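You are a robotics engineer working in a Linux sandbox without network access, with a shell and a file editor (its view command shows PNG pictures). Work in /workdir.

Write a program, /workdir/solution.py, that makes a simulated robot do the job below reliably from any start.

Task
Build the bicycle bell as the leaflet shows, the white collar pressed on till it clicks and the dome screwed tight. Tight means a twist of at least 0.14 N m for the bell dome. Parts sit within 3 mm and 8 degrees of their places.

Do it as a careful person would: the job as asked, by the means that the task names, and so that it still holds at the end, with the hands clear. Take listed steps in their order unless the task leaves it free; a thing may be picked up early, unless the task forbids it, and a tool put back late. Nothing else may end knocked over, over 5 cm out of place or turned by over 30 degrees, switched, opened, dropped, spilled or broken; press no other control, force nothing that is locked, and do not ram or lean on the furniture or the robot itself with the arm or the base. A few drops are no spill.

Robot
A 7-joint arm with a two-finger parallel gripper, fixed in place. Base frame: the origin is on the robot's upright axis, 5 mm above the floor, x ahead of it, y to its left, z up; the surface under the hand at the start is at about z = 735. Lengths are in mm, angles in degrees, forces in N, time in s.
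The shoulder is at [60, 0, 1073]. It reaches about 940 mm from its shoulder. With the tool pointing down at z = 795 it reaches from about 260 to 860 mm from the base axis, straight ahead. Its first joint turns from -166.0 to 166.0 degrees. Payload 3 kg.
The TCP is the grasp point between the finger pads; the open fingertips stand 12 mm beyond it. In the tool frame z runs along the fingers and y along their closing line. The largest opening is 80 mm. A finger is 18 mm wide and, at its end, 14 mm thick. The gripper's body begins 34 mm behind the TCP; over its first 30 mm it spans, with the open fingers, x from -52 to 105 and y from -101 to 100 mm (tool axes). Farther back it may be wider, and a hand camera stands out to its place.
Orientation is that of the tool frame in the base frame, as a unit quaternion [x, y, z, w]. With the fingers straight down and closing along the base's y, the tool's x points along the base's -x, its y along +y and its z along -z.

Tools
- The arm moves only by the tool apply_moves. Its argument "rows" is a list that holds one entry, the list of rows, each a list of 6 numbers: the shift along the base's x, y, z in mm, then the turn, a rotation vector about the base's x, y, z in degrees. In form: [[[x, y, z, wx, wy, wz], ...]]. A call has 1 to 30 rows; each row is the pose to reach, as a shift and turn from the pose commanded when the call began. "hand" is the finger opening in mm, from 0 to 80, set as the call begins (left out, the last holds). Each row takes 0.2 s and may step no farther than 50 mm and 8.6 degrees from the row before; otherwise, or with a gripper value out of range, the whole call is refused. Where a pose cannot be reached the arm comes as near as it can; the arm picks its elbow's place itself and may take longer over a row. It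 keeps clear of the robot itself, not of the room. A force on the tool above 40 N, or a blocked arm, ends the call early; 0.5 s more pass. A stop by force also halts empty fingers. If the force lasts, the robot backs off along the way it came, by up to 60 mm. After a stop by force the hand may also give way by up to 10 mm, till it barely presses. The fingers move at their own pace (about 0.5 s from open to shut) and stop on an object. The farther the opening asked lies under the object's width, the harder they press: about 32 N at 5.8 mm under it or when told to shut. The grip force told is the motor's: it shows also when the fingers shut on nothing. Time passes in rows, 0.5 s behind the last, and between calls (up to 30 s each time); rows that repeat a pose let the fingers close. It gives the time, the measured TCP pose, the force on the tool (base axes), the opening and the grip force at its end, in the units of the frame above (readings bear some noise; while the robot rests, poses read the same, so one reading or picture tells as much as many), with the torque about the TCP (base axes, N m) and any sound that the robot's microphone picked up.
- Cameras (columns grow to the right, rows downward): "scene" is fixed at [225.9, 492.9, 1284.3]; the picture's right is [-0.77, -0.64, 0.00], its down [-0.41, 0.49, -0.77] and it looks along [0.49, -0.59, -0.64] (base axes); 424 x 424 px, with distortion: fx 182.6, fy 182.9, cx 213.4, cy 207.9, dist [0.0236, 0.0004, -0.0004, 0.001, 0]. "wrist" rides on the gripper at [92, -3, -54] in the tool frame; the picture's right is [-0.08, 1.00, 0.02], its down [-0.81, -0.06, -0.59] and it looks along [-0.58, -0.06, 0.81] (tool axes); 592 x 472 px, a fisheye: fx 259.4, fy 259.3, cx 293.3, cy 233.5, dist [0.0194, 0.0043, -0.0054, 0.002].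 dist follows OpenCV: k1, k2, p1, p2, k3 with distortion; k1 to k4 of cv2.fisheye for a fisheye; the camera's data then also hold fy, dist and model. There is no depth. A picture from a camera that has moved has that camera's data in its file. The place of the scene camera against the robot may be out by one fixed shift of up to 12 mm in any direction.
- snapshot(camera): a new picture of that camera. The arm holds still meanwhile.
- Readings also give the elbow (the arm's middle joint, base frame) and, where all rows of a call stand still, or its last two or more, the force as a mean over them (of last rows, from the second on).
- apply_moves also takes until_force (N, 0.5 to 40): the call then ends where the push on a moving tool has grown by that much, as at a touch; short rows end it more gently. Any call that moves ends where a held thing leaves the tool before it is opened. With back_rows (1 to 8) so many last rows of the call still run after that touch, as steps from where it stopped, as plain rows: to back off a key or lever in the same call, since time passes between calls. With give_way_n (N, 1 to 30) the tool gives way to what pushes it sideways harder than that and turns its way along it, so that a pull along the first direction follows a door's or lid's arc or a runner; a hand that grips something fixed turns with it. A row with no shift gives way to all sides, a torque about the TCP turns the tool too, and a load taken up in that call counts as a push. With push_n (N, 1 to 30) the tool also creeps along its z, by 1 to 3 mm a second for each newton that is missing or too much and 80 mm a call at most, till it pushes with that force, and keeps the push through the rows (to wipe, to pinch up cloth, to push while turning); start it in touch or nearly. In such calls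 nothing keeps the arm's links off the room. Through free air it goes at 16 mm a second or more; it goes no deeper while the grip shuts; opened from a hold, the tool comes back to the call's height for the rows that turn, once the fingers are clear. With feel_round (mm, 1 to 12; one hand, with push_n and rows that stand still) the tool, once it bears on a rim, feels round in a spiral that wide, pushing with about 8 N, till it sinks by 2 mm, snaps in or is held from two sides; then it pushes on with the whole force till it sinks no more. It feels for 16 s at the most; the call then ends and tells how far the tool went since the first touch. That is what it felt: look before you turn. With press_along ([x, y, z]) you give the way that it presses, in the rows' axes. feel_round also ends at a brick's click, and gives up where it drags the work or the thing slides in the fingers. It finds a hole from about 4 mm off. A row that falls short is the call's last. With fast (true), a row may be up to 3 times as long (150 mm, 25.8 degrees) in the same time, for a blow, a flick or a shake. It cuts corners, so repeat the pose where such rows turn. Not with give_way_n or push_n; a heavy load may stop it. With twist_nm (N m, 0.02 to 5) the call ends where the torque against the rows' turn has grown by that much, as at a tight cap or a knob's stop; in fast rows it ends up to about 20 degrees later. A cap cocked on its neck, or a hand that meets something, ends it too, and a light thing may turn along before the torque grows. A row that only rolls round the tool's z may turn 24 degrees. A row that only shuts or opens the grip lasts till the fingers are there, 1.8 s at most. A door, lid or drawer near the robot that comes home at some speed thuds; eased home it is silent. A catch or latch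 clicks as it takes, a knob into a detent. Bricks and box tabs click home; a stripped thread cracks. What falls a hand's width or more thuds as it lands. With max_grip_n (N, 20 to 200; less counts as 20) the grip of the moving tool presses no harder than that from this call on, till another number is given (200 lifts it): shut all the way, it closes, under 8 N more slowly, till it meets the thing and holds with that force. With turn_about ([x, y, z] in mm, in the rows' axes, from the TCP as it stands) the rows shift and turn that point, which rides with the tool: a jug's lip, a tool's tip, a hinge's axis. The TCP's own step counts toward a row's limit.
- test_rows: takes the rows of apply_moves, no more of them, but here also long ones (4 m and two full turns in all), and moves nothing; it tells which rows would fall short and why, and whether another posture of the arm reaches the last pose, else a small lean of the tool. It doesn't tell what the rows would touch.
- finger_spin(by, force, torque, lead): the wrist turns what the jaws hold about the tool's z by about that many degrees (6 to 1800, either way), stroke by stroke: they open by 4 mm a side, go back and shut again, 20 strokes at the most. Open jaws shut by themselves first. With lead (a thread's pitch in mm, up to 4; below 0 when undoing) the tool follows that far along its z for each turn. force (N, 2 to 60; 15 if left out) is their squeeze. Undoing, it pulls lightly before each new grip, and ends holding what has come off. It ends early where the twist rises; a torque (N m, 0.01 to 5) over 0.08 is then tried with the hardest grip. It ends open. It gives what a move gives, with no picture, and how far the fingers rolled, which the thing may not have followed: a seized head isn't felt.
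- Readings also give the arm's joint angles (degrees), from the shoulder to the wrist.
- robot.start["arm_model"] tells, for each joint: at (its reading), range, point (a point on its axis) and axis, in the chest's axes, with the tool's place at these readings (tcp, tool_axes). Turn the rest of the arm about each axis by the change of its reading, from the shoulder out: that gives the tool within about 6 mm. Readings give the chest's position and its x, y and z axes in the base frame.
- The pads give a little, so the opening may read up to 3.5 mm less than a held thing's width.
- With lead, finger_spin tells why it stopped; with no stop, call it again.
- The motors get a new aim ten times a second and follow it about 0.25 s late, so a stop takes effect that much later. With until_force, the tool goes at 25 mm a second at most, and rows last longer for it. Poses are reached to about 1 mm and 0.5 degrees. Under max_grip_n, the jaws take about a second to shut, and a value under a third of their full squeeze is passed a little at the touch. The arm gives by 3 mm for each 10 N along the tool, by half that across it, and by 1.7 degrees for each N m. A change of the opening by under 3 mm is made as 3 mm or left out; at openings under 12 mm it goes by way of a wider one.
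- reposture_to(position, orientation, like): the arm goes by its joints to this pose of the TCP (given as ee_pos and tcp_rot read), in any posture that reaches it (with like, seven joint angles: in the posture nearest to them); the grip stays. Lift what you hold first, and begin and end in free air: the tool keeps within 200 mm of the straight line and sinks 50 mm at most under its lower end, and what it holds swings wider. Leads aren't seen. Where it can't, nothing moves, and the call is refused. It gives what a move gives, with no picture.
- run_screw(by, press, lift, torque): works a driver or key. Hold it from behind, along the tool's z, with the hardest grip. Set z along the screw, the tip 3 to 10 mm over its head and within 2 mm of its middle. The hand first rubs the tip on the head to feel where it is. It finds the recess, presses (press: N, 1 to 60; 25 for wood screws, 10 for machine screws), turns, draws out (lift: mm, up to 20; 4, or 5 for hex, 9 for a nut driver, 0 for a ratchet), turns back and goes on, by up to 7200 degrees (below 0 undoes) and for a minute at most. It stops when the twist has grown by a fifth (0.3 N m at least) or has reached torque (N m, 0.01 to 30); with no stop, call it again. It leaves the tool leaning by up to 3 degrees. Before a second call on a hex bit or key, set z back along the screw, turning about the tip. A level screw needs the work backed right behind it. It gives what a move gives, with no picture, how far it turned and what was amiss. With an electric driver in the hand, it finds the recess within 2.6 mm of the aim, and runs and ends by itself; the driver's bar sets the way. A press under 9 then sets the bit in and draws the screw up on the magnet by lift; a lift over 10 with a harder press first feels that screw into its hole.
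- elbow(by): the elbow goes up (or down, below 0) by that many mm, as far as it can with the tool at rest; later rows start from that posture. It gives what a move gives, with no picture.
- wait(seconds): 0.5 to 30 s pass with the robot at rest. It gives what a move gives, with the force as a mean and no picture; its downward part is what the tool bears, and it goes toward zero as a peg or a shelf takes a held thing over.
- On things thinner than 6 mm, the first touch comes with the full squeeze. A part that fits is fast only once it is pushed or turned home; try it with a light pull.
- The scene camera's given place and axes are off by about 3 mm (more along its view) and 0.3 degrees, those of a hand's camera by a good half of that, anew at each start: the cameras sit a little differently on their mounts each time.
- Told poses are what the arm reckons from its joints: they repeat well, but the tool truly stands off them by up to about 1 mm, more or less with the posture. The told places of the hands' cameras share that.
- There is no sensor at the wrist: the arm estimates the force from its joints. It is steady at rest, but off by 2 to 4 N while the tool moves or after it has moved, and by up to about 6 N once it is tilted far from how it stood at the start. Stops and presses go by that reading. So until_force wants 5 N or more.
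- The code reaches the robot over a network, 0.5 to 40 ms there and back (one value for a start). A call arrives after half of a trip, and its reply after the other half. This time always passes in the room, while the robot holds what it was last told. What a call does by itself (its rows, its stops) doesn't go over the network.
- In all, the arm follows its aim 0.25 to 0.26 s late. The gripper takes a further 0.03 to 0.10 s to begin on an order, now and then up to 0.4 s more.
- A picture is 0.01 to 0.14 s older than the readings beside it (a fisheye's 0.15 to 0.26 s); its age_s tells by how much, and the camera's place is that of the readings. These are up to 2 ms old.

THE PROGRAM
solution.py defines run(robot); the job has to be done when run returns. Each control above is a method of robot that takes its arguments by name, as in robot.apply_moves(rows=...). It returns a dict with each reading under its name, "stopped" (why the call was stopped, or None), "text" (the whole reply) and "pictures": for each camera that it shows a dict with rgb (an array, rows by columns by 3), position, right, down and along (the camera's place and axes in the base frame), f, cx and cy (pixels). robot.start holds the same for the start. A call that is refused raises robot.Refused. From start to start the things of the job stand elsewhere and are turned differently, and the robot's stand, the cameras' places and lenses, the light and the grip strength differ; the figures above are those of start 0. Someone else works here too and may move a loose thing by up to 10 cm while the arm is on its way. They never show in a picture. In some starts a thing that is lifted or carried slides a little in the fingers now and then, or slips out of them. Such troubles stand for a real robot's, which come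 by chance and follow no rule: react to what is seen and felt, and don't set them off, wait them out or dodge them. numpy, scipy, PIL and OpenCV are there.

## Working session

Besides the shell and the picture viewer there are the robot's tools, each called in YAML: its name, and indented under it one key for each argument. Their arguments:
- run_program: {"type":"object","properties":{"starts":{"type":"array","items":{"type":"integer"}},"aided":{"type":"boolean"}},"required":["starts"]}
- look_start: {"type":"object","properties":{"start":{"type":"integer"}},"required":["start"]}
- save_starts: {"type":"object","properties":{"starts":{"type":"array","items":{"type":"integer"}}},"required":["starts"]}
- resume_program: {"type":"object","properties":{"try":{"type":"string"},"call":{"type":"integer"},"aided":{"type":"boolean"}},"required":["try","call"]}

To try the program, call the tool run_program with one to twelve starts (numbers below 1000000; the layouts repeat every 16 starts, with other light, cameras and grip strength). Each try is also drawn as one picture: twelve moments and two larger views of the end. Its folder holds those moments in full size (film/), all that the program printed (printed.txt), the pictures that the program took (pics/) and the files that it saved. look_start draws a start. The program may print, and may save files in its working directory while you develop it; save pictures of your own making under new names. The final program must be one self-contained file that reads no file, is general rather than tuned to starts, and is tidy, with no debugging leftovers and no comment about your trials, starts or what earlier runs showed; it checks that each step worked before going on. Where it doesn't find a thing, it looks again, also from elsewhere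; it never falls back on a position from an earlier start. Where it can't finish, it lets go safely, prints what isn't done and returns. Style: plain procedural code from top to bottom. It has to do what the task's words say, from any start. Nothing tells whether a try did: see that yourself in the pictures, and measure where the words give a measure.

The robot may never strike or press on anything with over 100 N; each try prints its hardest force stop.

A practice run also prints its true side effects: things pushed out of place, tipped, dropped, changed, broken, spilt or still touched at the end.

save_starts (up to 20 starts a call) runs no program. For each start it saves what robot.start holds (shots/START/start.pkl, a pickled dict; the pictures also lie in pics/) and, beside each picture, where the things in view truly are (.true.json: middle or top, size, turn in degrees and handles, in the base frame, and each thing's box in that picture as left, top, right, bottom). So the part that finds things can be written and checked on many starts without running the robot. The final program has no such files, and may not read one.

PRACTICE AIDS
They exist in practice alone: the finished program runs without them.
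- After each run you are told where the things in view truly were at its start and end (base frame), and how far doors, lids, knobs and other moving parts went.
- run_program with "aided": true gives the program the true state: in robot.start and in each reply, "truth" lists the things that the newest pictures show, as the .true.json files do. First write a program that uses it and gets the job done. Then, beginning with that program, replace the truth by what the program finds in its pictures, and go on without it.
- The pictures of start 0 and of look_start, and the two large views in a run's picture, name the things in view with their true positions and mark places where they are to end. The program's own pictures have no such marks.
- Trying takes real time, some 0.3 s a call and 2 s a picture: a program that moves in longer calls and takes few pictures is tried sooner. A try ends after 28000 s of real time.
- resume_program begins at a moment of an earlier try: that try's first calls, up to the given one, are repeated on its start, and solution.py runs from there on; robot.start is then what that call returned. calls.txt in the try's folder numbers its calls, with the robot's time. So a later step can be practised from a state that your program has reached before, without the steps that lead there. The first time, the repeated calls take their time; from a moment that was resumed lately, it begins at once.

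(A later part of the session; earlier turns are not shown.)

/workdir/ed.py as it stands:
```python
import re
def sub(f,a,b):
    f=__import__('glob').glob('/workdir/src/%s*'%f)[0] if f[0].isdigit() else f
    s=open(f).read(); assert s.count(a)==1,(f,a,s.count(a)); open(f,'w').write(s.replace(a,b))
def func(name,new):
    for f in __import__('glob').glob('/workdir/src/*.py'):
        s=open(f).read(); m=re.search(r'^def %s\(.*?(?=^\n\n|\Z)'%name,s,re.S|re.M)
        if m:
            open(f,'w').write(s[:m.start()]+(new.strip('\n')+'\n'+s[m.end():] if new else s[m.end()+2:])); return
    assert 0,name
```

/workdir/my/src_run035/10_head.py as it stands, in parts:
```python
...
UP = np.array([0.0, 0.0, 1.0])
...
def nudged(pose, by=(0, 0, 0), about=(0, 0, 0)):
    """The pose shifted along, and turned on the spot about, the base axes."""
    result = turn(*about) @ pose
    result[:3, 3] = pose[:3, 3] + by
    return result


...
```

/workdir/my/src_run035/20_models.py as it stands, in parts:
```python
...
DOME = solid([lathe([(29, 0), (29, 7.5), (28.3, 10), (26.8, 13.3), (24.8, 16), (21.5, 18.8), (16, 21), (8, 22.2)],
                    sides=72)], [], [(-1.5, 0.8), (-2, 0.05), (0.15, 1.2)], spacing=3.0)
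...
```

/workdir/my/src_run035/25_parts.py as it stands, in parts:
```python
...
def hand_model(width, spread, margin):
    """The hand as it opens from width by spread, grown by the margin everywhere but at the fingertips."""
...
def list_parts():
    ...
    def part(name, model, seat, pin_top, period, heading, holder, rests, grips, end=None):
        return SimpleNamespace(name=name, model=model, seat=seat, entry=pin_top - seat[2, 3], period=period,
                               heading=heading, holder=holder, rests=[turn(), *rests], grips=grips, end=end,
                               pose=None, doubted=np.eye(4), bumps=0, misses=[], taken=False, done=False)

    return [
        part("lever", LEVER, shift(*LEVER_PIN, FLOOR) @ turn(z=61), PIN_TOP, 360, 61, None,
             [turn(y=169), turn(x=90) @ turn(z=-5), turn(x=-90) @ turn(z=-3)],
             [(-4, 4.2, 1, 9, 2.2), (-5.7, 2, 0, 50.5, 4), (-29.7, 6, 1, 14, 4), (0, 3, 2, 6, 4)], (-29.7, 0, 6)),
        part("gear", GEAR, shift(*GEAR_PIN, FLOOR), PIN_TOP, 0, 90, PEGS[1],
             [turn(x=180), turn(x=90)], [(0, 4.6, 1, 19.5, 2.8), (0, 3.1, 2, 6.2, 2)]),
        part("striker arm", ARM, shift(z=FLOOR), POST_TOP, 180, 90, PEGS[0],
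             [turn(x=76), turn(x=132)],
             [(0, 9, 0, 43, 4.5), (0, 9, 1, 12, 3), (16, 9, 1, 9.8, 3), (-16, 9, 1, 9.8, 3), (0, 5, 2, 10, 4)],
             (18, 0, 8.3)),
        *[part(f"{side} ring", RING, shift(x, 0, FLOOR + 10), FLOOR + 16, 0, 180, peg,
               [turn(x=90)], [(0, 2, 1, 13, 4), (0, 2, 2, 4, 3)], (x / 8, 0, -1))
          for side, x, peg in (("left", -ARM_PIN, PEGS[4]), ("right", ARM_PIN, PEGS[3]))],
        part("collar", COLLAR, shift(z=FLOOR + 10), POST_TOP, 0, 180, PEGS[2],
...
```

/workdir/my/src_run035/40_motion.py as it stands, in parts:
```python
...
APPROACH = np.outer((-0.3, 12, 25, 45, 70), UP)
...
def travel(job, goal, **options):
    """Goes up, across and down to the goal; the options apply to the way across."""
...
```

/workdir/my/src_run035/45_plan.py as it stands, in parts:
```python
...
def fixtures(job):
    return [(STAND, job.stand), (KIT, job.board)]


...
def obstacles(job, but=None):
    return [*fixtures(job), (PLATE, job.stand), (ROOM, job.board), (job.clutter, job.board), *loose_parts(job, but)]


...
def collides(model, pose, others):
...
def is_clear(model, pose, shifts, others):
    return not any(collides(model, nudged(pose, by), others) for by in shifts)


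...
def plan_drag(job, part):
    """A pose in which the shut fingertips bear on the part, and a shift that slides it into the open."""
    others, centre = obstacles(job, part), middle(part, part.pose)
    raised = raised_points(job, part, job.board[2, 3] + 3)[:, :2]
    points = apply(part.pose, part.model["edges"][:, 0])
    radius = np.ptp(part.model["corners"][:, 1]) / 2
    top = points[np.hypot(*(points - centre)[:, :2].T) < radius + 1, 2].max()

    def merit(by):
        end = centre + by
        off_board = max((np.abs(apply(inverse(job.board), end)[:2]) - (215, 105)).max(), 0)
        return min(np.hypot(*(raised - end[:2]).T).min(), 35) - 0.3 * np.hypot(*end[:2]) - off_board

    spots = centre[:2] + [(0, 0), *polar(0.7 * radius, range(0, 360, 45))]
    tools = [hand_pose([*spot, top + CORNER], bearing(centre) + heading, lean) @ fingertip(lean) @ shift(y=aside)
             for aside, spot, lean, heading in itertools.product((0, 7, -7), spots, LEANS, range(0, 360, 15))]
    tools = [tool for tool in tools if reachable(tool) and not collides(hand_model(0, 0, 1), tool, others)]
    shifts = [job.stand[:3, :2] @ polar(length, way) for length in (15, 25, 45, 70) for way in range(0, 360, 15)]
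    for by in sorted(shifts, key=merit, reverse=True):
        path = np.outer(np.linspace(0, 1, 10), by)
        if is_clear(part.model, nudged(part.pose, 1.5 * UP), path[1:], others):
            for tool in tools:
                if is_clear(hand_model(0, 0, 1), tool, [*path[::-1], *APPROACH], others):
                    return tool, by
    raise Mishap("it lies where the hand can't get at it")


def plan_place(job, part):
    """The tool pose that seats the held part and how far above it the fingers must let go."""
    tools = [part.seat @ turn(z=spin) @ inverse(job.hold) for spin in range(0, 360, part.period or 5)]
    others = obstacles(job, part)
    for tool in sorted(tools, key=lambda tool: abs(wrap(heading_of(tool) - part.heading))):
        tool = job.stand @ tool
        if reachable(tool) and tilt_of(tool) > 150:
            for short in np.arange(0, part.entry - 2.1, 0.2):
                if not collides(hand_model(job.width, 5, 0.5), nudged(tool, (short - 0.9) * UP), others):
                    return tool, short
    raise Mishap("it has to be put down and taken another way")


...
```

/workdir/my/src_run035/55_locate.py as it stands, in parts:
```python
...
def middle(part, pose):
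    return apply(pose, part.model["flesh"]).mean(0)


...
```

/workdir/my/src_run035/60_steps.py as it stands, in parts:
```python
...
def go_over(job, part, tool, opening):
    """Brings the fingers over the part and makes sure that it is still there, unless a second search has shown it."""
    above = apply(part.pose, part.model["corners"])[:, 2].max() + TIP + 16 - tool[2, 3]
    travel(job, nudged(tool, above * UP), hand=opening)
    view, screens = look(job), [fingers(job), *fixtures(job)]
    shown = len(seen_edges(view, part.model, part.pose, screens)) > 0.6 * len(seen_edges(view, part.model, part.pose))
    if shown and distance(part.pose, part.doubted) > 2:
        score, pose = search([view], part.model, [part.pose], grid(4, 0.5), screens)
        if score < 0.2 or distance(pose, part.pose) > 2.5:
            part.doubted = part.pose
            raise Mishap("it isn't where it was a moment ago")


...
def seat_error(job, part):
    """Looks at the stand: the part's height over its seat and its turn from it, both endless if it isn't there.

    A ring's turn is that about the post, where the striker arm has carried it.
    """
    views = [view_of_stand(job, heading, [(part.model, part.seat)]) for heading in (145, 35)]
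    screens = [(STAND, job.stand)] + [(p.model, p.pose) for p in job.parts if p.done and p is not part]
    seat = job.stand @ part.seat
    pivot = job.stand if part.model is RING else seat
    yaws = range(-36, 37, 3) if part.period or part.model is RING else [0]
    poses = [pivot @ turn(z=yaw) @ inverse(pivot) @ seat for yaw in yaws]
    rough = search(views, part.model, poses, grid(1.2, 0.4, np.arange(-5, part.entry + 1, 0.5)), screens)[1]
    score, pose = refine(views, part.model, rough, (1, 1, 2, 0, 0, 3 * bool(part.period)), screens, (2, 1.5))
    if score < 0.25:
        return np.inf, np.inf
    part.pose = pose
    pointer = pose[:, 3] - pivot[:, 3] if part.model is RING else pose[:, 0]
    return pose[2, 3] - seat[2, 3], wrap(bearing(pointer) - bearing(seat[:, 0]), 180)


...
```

View /workdir/my/a.png

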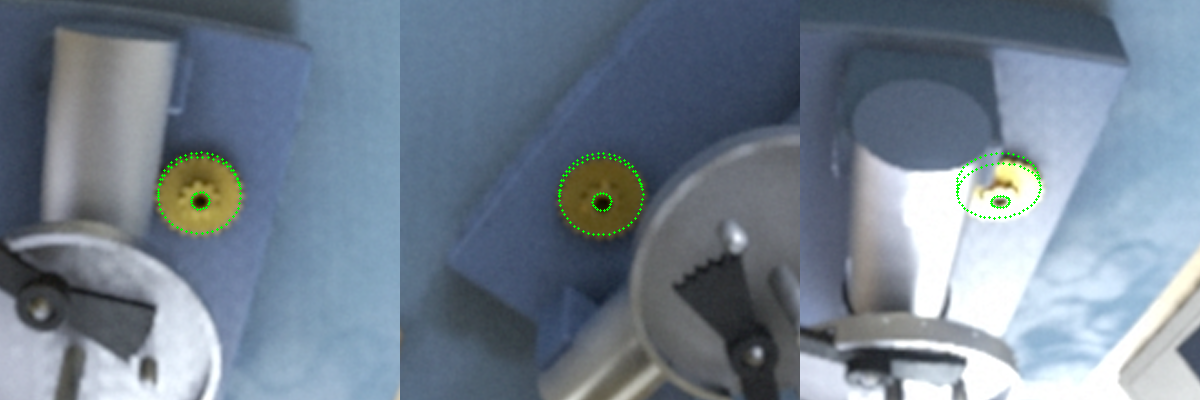

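```bash
cd /workdir && cat t25.py; cat > e20.py <<'EOF'
from ed import *
sub('45','''            for short in np.arange(0, part.entry - 2.1, 0.2):
                if not collides(hand_model(job.width, 5, 0.5), nudged(tool, (short - 0.9) * UP), others):''','''            for short in np.arange(0, part.entry - 1.7, 0.2):
                if not collides(hand_model(job.width, 5, 0.5), nudged(tool, (short - 1.4) * UP), others):''')
sub('25','(0, 4.6, 1, 19.5, 2.8)','(0, 4.6, 1, 19.5, 2.4)')
sub('60','''    travel(job, nudged(tool, above * UP), hand=opening)
''','''    while above < 70 and collides(hand_model(opening, 0, 3), nudged(tool, (above - 3) * UP), fixtures(job)):
        above += 5
    travel(job, nudged(tool, above * UP), hand=opening)
''')
sub('60','''    if score < 0.25:
''','''    if score < 0.25 or part.model is not DOME and pose[2, 3] < seat[2, 3] - 3:
''')
sub('45','''    """A pose in which the shut fingertips bear on the part, and a shift that slides it into the open."""''',
'''    """A pose in which the shut fingertips bear on the part, a shift that slides it into the open, and the way in.

    The fingers come straight down, or else at the shift's end and from there in under what overhangs the part.
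    """''')
sub('45','''                if is_clear(hand_model(0, 0, 1), tool, [*path[::-1], *APPROACH], others):
                    return tool, by
''','''                if is_clear(hand, tool, [*(by + APPROACH), *path], others):
                    for way_in in (0 * by, by):
                        if is_clear(hand, tool, [*(way_in + APPROACH), *np.linspace(0, way_in, 6) + 5 * UP], others):
                            return tool, by, way_in
''')
sub('45','not collides(hand_model(0, 0, 1), tool, others)]','not collides(hand, tool, others)]')
sub('45','others, centre = obstacles(job, part), middle(part, part.pose)','others, centre, hand = obstacles(job, part), middle(part, part.pose), hand_model(0, 0, 1)')
EOF
```

```text
import sys; sys.argv=[0,0]+sys.argv[1:]
from t13 import *
for i in map(int,sys.argv[2:]):
    job,p=scene(0,i); print(p.name); T=[]
    for y in range(35,-37,-7):
        row=''
        for x in range(0,58,7):
            if i<3: x=-x
            p.pose=lying(p,p.rests[0],0,apply(job.stand,(x,y,PLATE_TOP))); t=time.time()
            if collides(p.model,nudged(p.pose,.1*UP),obstacles(job,p)): row+='#'; continue
            if plan_pick(job,p) is not None: row+='.'; continue
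            try: plan_drag(job,p); row+='d'
            except GiveUp: row+='X'
            T.append(time.time()-t)
        print('%3d'%y,row)
    print(max(T))
```

```bash
cd /workdir && cat e20.py && wc -l src/* && cat build.sh ed.py
```

```text
from ed import *
sub('45','''            for short in np.arange(0, part.entry - 2.1, 0.2):
                if not collides(hand_model(job.width, 5, 0.5), nudged(tool, (short - 0.9) * UP), others):''','''            for short in np.arange(0, part.entry - 1.7, 0.2):
                if not collides(hand_model(job.width, 5, 0.5), nudged(tool, (short - 1.4) * UP), others):''')
sub('25','(0, 4.6, 1, 19.5, 2.8)','(0, 4.6, 1, 19.5, 2.4)')
sub('60','''    travel(job, nudged(tool, above * UP), hand=opening)
''','''    while above < 70 and collides(hand_model(opening, 0, 3), nudged(tool, (above - 3) * UP), fixtures(job)):
        above += 5
    travel(job, nudged(tool, above * UP), hand=opening)
''')
sub('60','''    if score < 0.25:
''','''    if score < 0.25 or part.model is not DOME and pose[2, 3] < seat[2, 3] - 3:
''')
sub('45','''    """A pose in which the shut fingertips bear on the part, and a shift that slides it into the open."""''',
'''    """A pose in which the shut fingertips bear on the part, a shift that slides it into the open, and the way in.

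    The fingers come straight down, or else at the shift's end and from there in under what overhangs the part.
    """''')
sub('45','''                if is_clear(hand_model(0, 0, 1), tool, [*path[::-1], *APPROACH], others):
                    return tool, by
''','''                if is_clear(hand, tool, [*(by + APPROACH), *path], others):
                    for way_in in (0 * by, by):
                        if is_clear(hand, tool, [*(way_in + APPROACH), *np.linspace(0, way_in, 6) + 5 * UP], others):
                            return tool, by, way_in
''')
sub('45','not collides(hand_model(0, 0, 1), tool, others)]','not collides(hand, tool, others)]')
sub('45','others, centre = obstacles(job, part), middle(part, part.pose)','others, centre, hand = obstacles(job, part), middle(part, part.pose), hand_model(0, 0, 1)')
   87 src/10_head.py
  129 src/20_models.py
   45 src/25_parts.py
  245 src/30_vision.py
  123 src/40_motion.py
  198 src/45_plan.py
  142 src/50_survey.py
  183 src/55_locate.py
  299 src/60_steps.py
 1451 total
#!/bin/sh
cd /workdir
cat src/[0-8]*.py > solution.py
[ "$1" = final ] || cat dev.py >> solution.py
python3 -c "import solution"
import re
def sub(f,a,b):
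    f=__import__('glob').glob('/workdir/src/%s*'%f)[0] if f[0].isdigit() else f
    s=open(f).read(); assert s.count(a)==1,(f,a,s.count(a)); open(f,'w').write(s.replace(a,b))
def func(name,new):
    for f in __import__('glob').glob('/workdir/src/*.py'):
        s=open(f).read(); m=re.search(r'^def %s\(.*?(?=^\n\n|\Z)'%name,s,re.S|re.M)
        if m:
            open(f,'w').write(s[:m.start()]+(new.strip('\n')+'\n'+s[m.end():] if new else s[m.end()+2:])); return
    assert 0,name
```

```bash
cd /workdir && cat src/45* src/60*
```

```text
# ---------------------------------------------------------------- choosing where the hand goes

# Cost, extra opening and margin, from roomy to tight; each bump into something rules the tightest out.
ROOM_FOR_FINGERS = ((0, SPREAD, 3), (6, SPREAD, 1), (30, 4, 0.5))


def fixtures(job):
    return [(STAND, job.stand), (KIT, job.board)]


def loose_parts(job, but=None):
    return [(part.model, part.pose) for part in job.parts if part.pose is not None and part is not but]


def obstacles(job, but=None):
    return [*fixtures(job), (PLATE, job.stand), (ROOM, job.board), (job.clutter, job.board), *loose_parts(job, but)]


def raised_points(job, but, level):
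    points = np.vstack([apply(pose, model["edges"][:, 0]) for model, pose in obstacles(job, but)])
    return points[points[:, 2] > level]


def collides(model, pose, others):
    for other, where in others:
        relative = inverse(pose) @ where
        if (inside(model, apply(relative, other["edges"][:, 0])).any()
                or inside(other, apply(inverse(relative), model["corners"])).any()):
            return True
    return False


def is_clear(model, pose, shifts, others):
    return not any(collides(model, nudged(pose, by), others) for by in shifts)


def reachable(tool):
    """Whether the arm is long enough for the pose, and its wrist bends and turns far enough."""
    flange = apply(tool, (0, 0, -207)) - SHOULDER
    out = np.r_[polar(1, bearing(flange)), 0]
    across = out - out @ tool[:3, 2] * tool[:3, 2]
    wrist = flange - 88 * across / np.linalg.norm(across)
    span = np.linalg.norm(wrist)
    bend = np.arccos(np.clip((span ** 2 + FOREARM ** 2 - UPPER_ARM ** 2) / (2 * span * FOREARM), -1, 1))
    dip = bend - np.arcsin(wrist[2] / span) + np.radians(12)
    backward = tool[:3, 2] @ (np.sin(dip) * out + np.cos(dip) * UP)
    return span < 711 and backward < 0.45 and -110 < wrist_turn(tool) < 200


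def viewpoints(job, point, stances):
    """Yields places of the hand that give close, unhindered views of the point, each from another side."""
    others, turns = obstacles(job), []
    for (ahead, height, lean), side in itertools.product(stances, (30, -30, 90, -90, 60, -60, 120, 150, 0)):
        tool = shift(*point) @ turn(z=bearing(point) + side) @ hand_pose((ahead, 0, height), 0, lean)
        eye = apply(tool, EYE)
        if (all(abs(side - other) > 45 for other in turns) and reachable(tool)
                and is_clear(hand_model(60, 0, 4), tool, np.outer((0, 30), UP), others)
                and not any(hidden(point + grid(5, 5, [4]), eye, *other).mean() > 0.3 for other in fixtures(job))):
            turns.append(side)
            yield tool


def lean_of(tool):
    """The lean about the closing line: above 0 with the camera's side low."""
    return np.degrees(np.arctan2(-tool[2, 0], -tool[2, 2]))


def ways_out(job, part):
    """The paths, the shortest first, on which the part gets out from under whatever overhangs it."""
    paths, others = [], fixtures(job)
    roomy = part.pose @ np.diag([1.08, 1.08, 1, 1])
    for length, direction in [(0, 0), *itertools.product((12, 24, 36, 48), range(0, 360, 30))]:
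        aside = job.board[:3, :2] @ polar(length, direction)
        path = [aside * share + 3 * UP for share in (0, 0.3, 0.7, 1)] + [aside + up * UP for up in (10, 20, 30, 40)]
        if not any(collides(part.model, nudged(roomy if by[2] > 3 else part.pose, by), others) for by in path):
            paths.append(path)
            if not length:
                break
    return paths or [[40 * UP]]


def fingertip(lean):
    """Leads from the middle of the fingertips' lowest rounding to the TCP."""
    return shift((CORNER - 8.9) * np.clip(lean / 30, -1, 1), 0, CORNER - TIP)


def grip_choices(job, part):
    """Yields every way to take the part, as (cost, tool pose, grip)."""
    floor = apply(part.pose, part.model["corners"])[:, 2].min()
    target = wrist_turn(job.stand @ hand_pose((0, 0, 0), part.heading))
    for rank, grip in enumerate(part.grips):
        x, z, axis, _, depth = grip
        point = apply(part.pose, (x, 0, z))
        tips = {max(point[2] - depth, level): extra for level, extra in ((point[2] - 1, 40), (floor + 0.8, 5), (0, 0))}
        spins = [0] if part.period or axis == 2 else range(0, 180, 10)
        for spin, side, lean in itertools.product(spins, (1, -1), LEANS):
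            closing = side * (part.pose @ turn(z=spin))[:3, axis]
            if abs(closing[2]) > 0.35:
                continue
            hand = turn(z=bearing(closing) - 90) @ turn(x=np.degrees(closing[2]))
            upright = lean_of(inverse(part.pose) @ hand @ turn(y=180 - lean))
            tilt_left = 120 if axis == 2 else abs(upright - np.clip(upright, min(LEANS), max(LEANS)))
            on_end = part.period > 0 and axis == 1 and tilt_left > 50
            cost = 3 * tilt_left + 200 * on_end + abs(lean) + 100 * abs(closing[2]) + 20 * rank
            for (tip, shallow), aside in itertools.product(tips.items(), (0, -3, 3, -5.5, 5.5)):
                tool = shift(*point[:2], tip + CORNER) @ hand @ shift(x=aside) @ turn(y=180 - lean) @ fingertip(lean)
                yield cost + shallow + 10 * abs(aside) + 0.03 * abs(wrist_turn(tool) - target), tool, grip


def plan_pick(job, part):
    """The best grip that the hand has reach and room for: (tool pose, grip, opening, shift before lifting) or None."""
    others, paths = obstacles(job, part), ways_out(job, part)
    choices = [(cost + extra, tool, grip, spread, margin) for cost, tool, grip in grip_choices(job, part)
               if reachable(tool) for extra, spread, margin in ROOM_FOR_FINGERS[:max(3 - part.bumps, 1)]]
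    for _, tool, grip, spread, margin in sorted(choices, key=lambda choice: choice[0]):
        width = grip[3]
        if is_clear(hand_model(width, spread, margin), tool, APPROACH, others):
            for path in paths:
                if is_clear(hand_model(width, 0, 0.5), tool, path, others):
                    return tool, grip, width + spread, path[-1][:2]
    return None


def plan_drag(job, part):
    """A pose in which the shut fingertips bear on the part, and a shift that slides it into the open."""
    others, centre = obstacles(job, part), middle(part, part.pose)
    raised = raised_points(job, part, job.board[2, 3] + 3)[:, :2]
    points = apply(part.pose, part.model["edges"][:, 0])
    radius = np.ptp(part.model["corners"][:, 1]) / 2
    top = points[np.hypot(*(points - centre)[:, :2].T) < radius + 1, 2].max()

    def merit(by):
        end = centre + by
        off_board = max((np.abs(apply(inverse(job.board), end)[:2]) - (215, 105)).max(), 0)
        return min(np.hypot(*(raised - end[:2]).T).min(), 35) - 0.3 * np.hypot(*end[:2]) - off_board

    spots = centre[:2] + [(0, 0), *polar(0.7 * radius, range(0, 360, 45))]
    tools = [hand_pose([*spot, top + CORNER], bearing(centre) + heading, lean) @ fingertip(lean) @ shift(y=aside)
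             for aside, spot, lean, heading in itertools.product((0, 7, -7), spots, LEANS, range(0, 360, 15))]
    tools = [tool for tool in tools if reachable(tool) and not collides(hand_model(0, 0, 1), tool, others)]
    shifts = [job.stand[:3, :2] @ polar(length, way) for length in (15, 25, 45, 70) for way in range(0, 360, 15)]
    for by in sorted(shifts, key=merit, reverse=True):
        path = np.outer(np.linspace(0, 1, 10), by)
        if is_clear(part.model, nudged(part.pose, 1.5 * UP), path[1:], others):
            for tool in tools:
                if is_clear(hand_model(0, 0, 1), tool, [*path[::-1], *APPROACH], others):
                    return tool, by
    raise Mishap("it lies where the hand can't get at it")


def plan_place(job, part):
    """The tool pose that seats the held part and how far above it the fingers must let go."""
    tools = [part.seat @ turn(z=spin) @ inverse(job.hold) for spin in range(0, 360, part.period or 5)]
    others = obstacles(job, part)
    for tool in sorted(tools, key=lambda tool: abs(wrap(heading_of(tool) - part.heading))):
        tool = job.stand @ tool
        if reachable(tool) and tilt_of(tool) > 150:
            for short in np.arange(0, part.entry - 2.1, 0.2):
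                if not collides(hand_model(job.width, 5, 0.5), nudged(tool, (short - 0.9) * UP), others):
                    return tool, short
    raise Mishap("it has to be put down and taken another way")


def resting(job, tool, level):
    """The tool pose moved up or down till the held part or a finger is just above the level."""
    points = np.vstack([job.load, hand_model(job.width, 0, 1)["corners"]])
    return nudged(tool, (level + 1.4 - apply(tool, points)[:, 2].min()) * UP)


def propped(job, lean):
    """Yields tool poses, in the board's axes, that stand the held part against an edge about half as high as it."""
    for x, y, foot, top, outward in PROPS:
        tool = resting(job, hand_pose((0, 0, 0), 180 * (lean > 0), lean), foot)
        points = apply(tool, job.load)
        if 0.35 < (top - foot) / job.width < 0.7:
            for gap in (1, 2, 3, 4):
                yield shift(x, y) @ turn(z=outward) @ shift(x=gap - points[points[:, 2] < top, 0].min()) @ tool


def plan_set_down(job, part):
    """A tool pose that puts the held part down as nearly upright as the hand allows.

    A gear or dome that would fall back from there is propped up, to be turned further with the next grip.
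    """
    others, upright = obstacles(job, part), lean_of(inverse(job.hold))
    wanted = 0 if abs(job.hold[1, 2]) > 0.7 else np.clip(upright, min(LEANS), max(LEANS))
    leans = np.linspace(wanted, 0, 8)
    tools = [resting(job, hand_pose((x, -97, 0), heading, lean), 0)
             for lean, x, heading in itertools.product(leans, (90, -95, 0), (90, 180, 0, 150, 30, 135, 45, 270))]
    if wanted and (part.model is GEAR or part.model is DOME) and abs(upright - wanted) > 70:
        tools = [tool for lean in leans[:5] for tool in propped(job, lean)] + tools
    for tool in job.board @ tools:
        if (reachable(tool) and is_clear(hand_model(job.width, SPREAD, 1), tool, APPROACH, others)
                and is_clear(part.model, tool @ job.hold, APPROACH, others)):
            return tool
    raise GiveUp(f"there is no room to put the {part.name} down")


# ---------------------------------------------------------------- handling a part

def fingers(job):
    return hand_model(round(job.reading["grip_width"]), 0, 0), job.tool


def take_hold(job, part, grip, opening):
    """Shuts the fingers on the part and keeps its pose in the hand."""
    x, z, _, width, _ = grip
    reading = set_fingers(job, 0)
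    if not max(width - 4, 1) < reading < width + 2.5:
        set_fingers(job, opening)
        raise Mishap(f"the fingers shut to {reading} mm")
    job.hold, job.width, part.taken = inverse(job.tool) @ part.pose, width, True
    job.hold[1, 3] -= apply(job.hold, (x, 0, z))[1]
    job.load = apply(job.hold, part.model["corners"])


def let_go(job, part, spread):
    part.pose, job.hold = job.tool @ job.hold, None
    set_fingers(job, job.width + spread)


def go_over(job, part, tool, opening):
    """Brings the fingers over the part and makes sure that it is still there, unless a second search has shown it."""
    above = apply(part.pose, part.model["corners"])[:, 2].max() + TIP + 16 - tool[2, 3]
    travel(job, nudged(tool, above * UP), hand=opening)
    view, screens = look(job), [fingers(job), *fixtures(job)]
    shown = len(seen_edges(view, part.model, part.pose, screens)) > 0.6 * len(seen_edges(view, part.model, part.pose))
    if shown and distance(part.pose, part.doubted) > 2:
        score, pose = search([view], part.model, [part.pose], grid(4, 0.5), screens)
        if score < 0.2 or distance(pose, part.pose) > 2.5:
            part.doubted = part.pose
            raise Mishap("it isn't where it was a moment ago")


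def drag(job, part):
    """Slides the part under the fingertips to where it can be taken."""
    tool, by = plan_drag(job, part)
    go_over(job, part, tool, 0)
    align(job, nudged(tool, 4 * UP), slack=1.2)
    lower(job, tool[2, 3] - 1)
    rows = np.outer(np.r_[np.zeros(4), np.linspace(0, 1, 20)], [*by, 0, 0, 0])
    note(job, job.robot.apply_moves(rows=[rows.tolist()], push_n=5, press_along=[0, 0, -1]))
    part.pose = nudged(part.pose, by)


def pick(job, part):
    part.misses.append(part.pose)
    plan = plan_pick(job, part)
    if plan is None:
        drag(job, part)
        raise Mishap("it had to be slid into the open")
    tool, grip, opening, aside = plan
    go_over(job, part, tool, opening)
    roomy = opening >= grip[3] + SPREAD and is_clear(hand_model(grip[3], SPREAD, 3), tool, APPROACH + 3 * UP,
                                                     obstacles(job, part))
    try:
        align(job, nudged(tool, (3 if roomy else job.tool[2, 3] - tool[2, 3]) * UP), slack=1.2)
        if lower(job, tool[2, 3]) > 2.5:
            raise Mishap("the fingers met something on the way down")
    except Mishap:
        part.bumps += 1
        raise
    take_hold(job, part, grip, opening)
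    part.pose, part.bumps, part.misses = None, 0, []
    lift(job, 3 if aside.any() else 10, hold=1)
    if aside.any():
        step(job, [*aside, 0, 0, 0, 0], hold=1)


def check_hold(job, part, view):
    """Measures whether the part has slid, tipped or turned in the fingers."""
    screens, held = [fingers(job)], job.tool @ job.hold
    pivot = job.tool @ shift(z=TIP - 2)
    turns = itertools.product(range(-24, 25, 2), range(-6, 7, 2)) if part.model is LEVER else [(0, 0)]
    poses = [pivot @ turn(y=tip) @ inverse(pivot) @ held @ turn(z=yaw) for tip, yaw in turns]
    before = search([view], part.model, [held], grid(0, 1, np.arange(-0.8, 0.9, 0.2)), screens)[0]
    score, pose = search([view], part.model, poses, grid(0, 1, np.arange(-8, 2, 0.2)), screens)
    if score > before + 0.06:
        job.hold = inverse(job.tool) @ pose
        job.load = apply(job.hold, part.model["corners"])


def place(job, part):
    """Carries the held part to its pin, feeds it on and lets go."""
    travel(job, aloft(job, plan_place(job, part)[0]))
    view = look(job)
    if not track_stand(job, view, [fingers(job), (part.model, job.tool @ job.hold)]):
        find_stand_anew(job)
        raise Mishap("the stand isn't where it was")
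    check_hold(job, part, view)
    tool, short = plan_place(job, part)
    for offset in [(0, 0), *polar(1.1, [0, 180, 90, 270]), *polar(2.0, range(0, 360, 45))]:
        aim = nudged(tool, apply(turn(z=heading_of(tool)), (*offset, part.entry + 2.5)))
        align(job, aim, slack=1.2)
        lower(job, tool[2, 3] + max(short, part.entry - 3.5), [(0, 0), *polar(0.8, [0, 180, 90, 270])])
        if job.tool[2, 3] - tool[2, 3] < max(short + 0.6, part.entry - 2.5):
            lower(job, tool[2, 3] + short)
            return let_go(job, part, 5)
        lift(job, 3, hold=1)
    raise Mishap("it didn't go onto its pin")


def set_down(job, part):
    tool = plan_set_down(job, part)
    travel(job, nudged(tool, 8 * UP))
    lift(job, 0, hold=2)
    lower(job, tool[2, 3])
    let_go(job, part, SPREAD)
    step(job, [*(-15 * job.tool[:3, 2]), 0, 0, 0], hold=2)


def seat_error(job, part):
    """Looks at the stand: the part's height over its seat and its turn from it, both endless if it isn't there.

    A ring's turn is that about the post, where the striker arm has carried it.
    """
    views = [view_of_stand(job, heading, [(part.model, part.seat)]) for heading in (145, 35)]
    screens = [(STAND, job.stand)] + [(p.model, p.pose) for p in job.parts if p.done and p is not part]
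    seat = job.stand @ part.seat
    pivot = job.stand if part.model is RING else seat
    yaws = range(-36, 37, 3) if part.period or part.model is RING else [0]
    poses = [pivot @ turn(z=yaw) @ inverse(pivot) @ seat for yaw in yaws]
    rough = search(views, part.model, poses, grid(1.2, 0.4, np.arange(-5, part.entry + 1, 0.5)), screens)[1]
    score, pose = refine(views, part.model, rough, (1, 1, 2, 0, 0, 3 * bool(part.period)), screens, (2, 1.5))
    if score < 0.25:
        return np.inf, np.inf
    part.pose = pose
    pointer = pose[:, 3] - pivot[:, 3] if part.model is RING else pose[:, 0]
    return pose[2, 3] - seat[2, 3], wrap(bearing(pointer) - bearing(seat[:, 0]), 180)


def square(job, part, twist):
    """Turns the lever or the striker arm on its pin by shutting the fingers on one end, where that end belongs."""
    tool = job.stand @ part.seat @ hand_pose(np.add(part.end, TIP * UP), 0)
    travel(job, nudged(tool, 12 * UP), hand=min(22 + 1.1 * abs(twist), 60))
    align(job, nudged(tool, 7 * UP), slack=1.2)
    if lower(job, tool[2, 3]):
        raise Mishap("the fingers met something on the way down")
    set_fingers(job, 0)
    set_fingers(job, 22)


def is_seated(job, part):
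    """Whether the part sits in its place; one that is merely turned on its pin is set straight."""
    height, twist = seat_error(job, part)
    if part.end and height < 2.2 and abs(twist) > 3.5:
        square(job, part, twist)
        height, twist = seat_error(job, part)
    return height < (12 if part.model is COLLAR else 2.2) and abs(twist) < 5.5


# ---------------------------------------------------------------- the steps of the job

STROKE = 100            # the turn that the fingers can make without meeting the lever's thumb pad
TIGHT = 0.2             # N m, with a margin over what is asked for


def straighten(job, part):
    if not is_seated(job, part):
        raise Mishap(f"the {part.name} doesn't sit in its place")


def fit(job, part):
    """Puts the part on its pin, from wherever it now is, and sees that it sits there."""
    if job.hold is not None:
        set_down(job, part)
    if not (part.taken and is_seated(job, part)):
        if part.model is RING and any(other.taken for other in job.parts if other.model is RING):
            straighten(job, job.parts[2])
        part.pose = locate(job, part)
        pick(job, part)
        place(job, part)
        straighten(job, part)
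    part.done = True


def press(job, collar):
    """Pushes on the collar's top, one finger each side of the post, till it clicks.

    A collar that goes all the way down without a click is upside down, and is taken off again.
    """
    if not collar.done:
        fit(job, collar)
    view_of_stand(job)
    tool = job.stand @ hand_pose((0, 0, POST_TOP + TIP + 2), 180)
    travel(job, nudged(tool, 4 * UP), hand=7.5)
    align(job, tool, slack=1.2)
    free = job.reading["force"][2]
    for _ in range(40):
        if job.clicked or lift(job, -1.0, hold=1)["force"][2] - free > 31:
            break
    lift(job, 25)
    if not job.clicked:
        collar.done = False
        if seat_error(job, collar)[0] < 0.7:
            collar.pose = turned_over(collar, collar.pose)
            pick(job, collar)
        raise Mishap("it didn't click")


def turn_dome(job, warily):
    """Turns the held dome clockwise by one stroke; True if the twist rose well above that of free running first."""
    end, rise = job.turned + STROKE, 0.0
    while job.turned < end:
        angle = min(1.2 if warily or rise > 0.12 else 20 if job.turned < THREAD - 180 else 6, end - job.turned)
        job.twists.append(step(job, [0, 0, 0, 0, 0, -angle], pace=10)["wrist_torque"][2])
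        job.turned += angle
        free = np.median(job.twists)
        rise = job.twists[-1] - free
        if np.mean(job.twists[-2:]) - free > 0.28 or rise > 0.36:
            return True
    return False


def tighten(job, dome):
    """Screws the dome down, till it is seen to be home and resists a fresh grip at once.

    The twist on it is what the wrist is relieved of as the fingers open.
    """
    if not dome.done:
        fit(job, dome)
    elif job.hold is not None:
        let_go(job, dome, SPREAD)
    resisted = False
    for stroke in range(26):
        if resisted or stroke % 5 == 0:
            height = seat_error(job, dome)[0]
            if np.isinf(height):
                dome.done = False
                raise Mishap("it can't be made out on the post")
            tool = dome.pose @ hand_pose((0, 0, TIP + 2.5), dome.heading)
            travel(job, tool, hand=58 + SPREAD)
        else:
            tool = nudged(tool, -PITCH * STROKE / 360 * UP)
            step(job, difference(job.tool, tool) * [0, 0, 0, 0, 0, 1], pace=11)
        align(job, tool)
        take_hold(job, dome, dome.grips[0], 58 + SPREAD)
        lift(job, -1.2)
        start, again = job.turned, resisted
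        resisted = turn_dome(job, again)
        twist = lift(job, 1.0)["wrist_torque"][2]
        let_go(job, dome, SPREAD)
        twist -= job.reading["wrist_torque"][2]
        if resisted and again and job.turned - start <= 12 and twist > TIGHT:
            if height > -2.2:
                raise GiveUp("the dome jams before it is down")
            print(f"dome: tight at {twist:.2f} N m")
            return
    raise GiveUp("the dome doesn't get tight")


def loosen(job):
    """Opens fingers that have shut on something they weren't meant to carry."""
    if job.hold is None and job.reading["grasp_force"] > 5:
        set_fingers(job, min(job.reading["grip_width"] + 6, 80))


def persist(job, action, part):
    for _ in range(4 if action is straighten else 24):
        try:
            loosen(job)
            return action(job, part)
        except Mishap as mishap:
            print(f"{part.name}: {mishap}")
    raise GiveUp(f"every try to {action.__name__} the {part.name} went wrong")


def clear_away(job, part):
    """Lets go of whatever is held, where it can't fall, and takes the hand away from the work."""
    loosen(job)
    if job.hold is not None and part.done:
        let_go(job, part, SPREAD)
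    elif job.hold is not None:
        set_down(job, part)
    if job.clutter is not None:
        travel(job, over_board(job))


def run(robot):
    job = SimpleNamespace(robot=robot, parts=list_parts(), mount=np.eye(4), board=None, stand=None, clutter=None,
                          blue=None, hold=None, load=None, width=0, clicked=False, turned=0, twists=[])
    note(job, robot.start)
    lever, gear, arm, left_ring, right_ring, collar, dome = job.parts
    steps = [(fit, lever), (fit, gear), (fit, arm), (fit, left_ring), (fit, right_ring), (fit, collar),
             (press, collar), (straighten, right_ring), (straighten, lever), (fit, dome), (tighten, dome)]
    try:
        survey(job)
        while steps:
            persist(job, *steps[0])
            steps.pop(0)
        print("The bell is built.")
    except (GiveUp, Mishap, robot.Refused) as trouble:
        print(f"Stopped: {trouble}. Not done:", ", ".join(f"{action.__name__} {part.name}" for action, part in steps))
    try:
        clear_away(job, steps[0][1] if steps else dome)
    except (GiveUp, Mishap, robot.Refused) as trouble:
        print(f"The hand couldn't be taken away: {trouble}")
```

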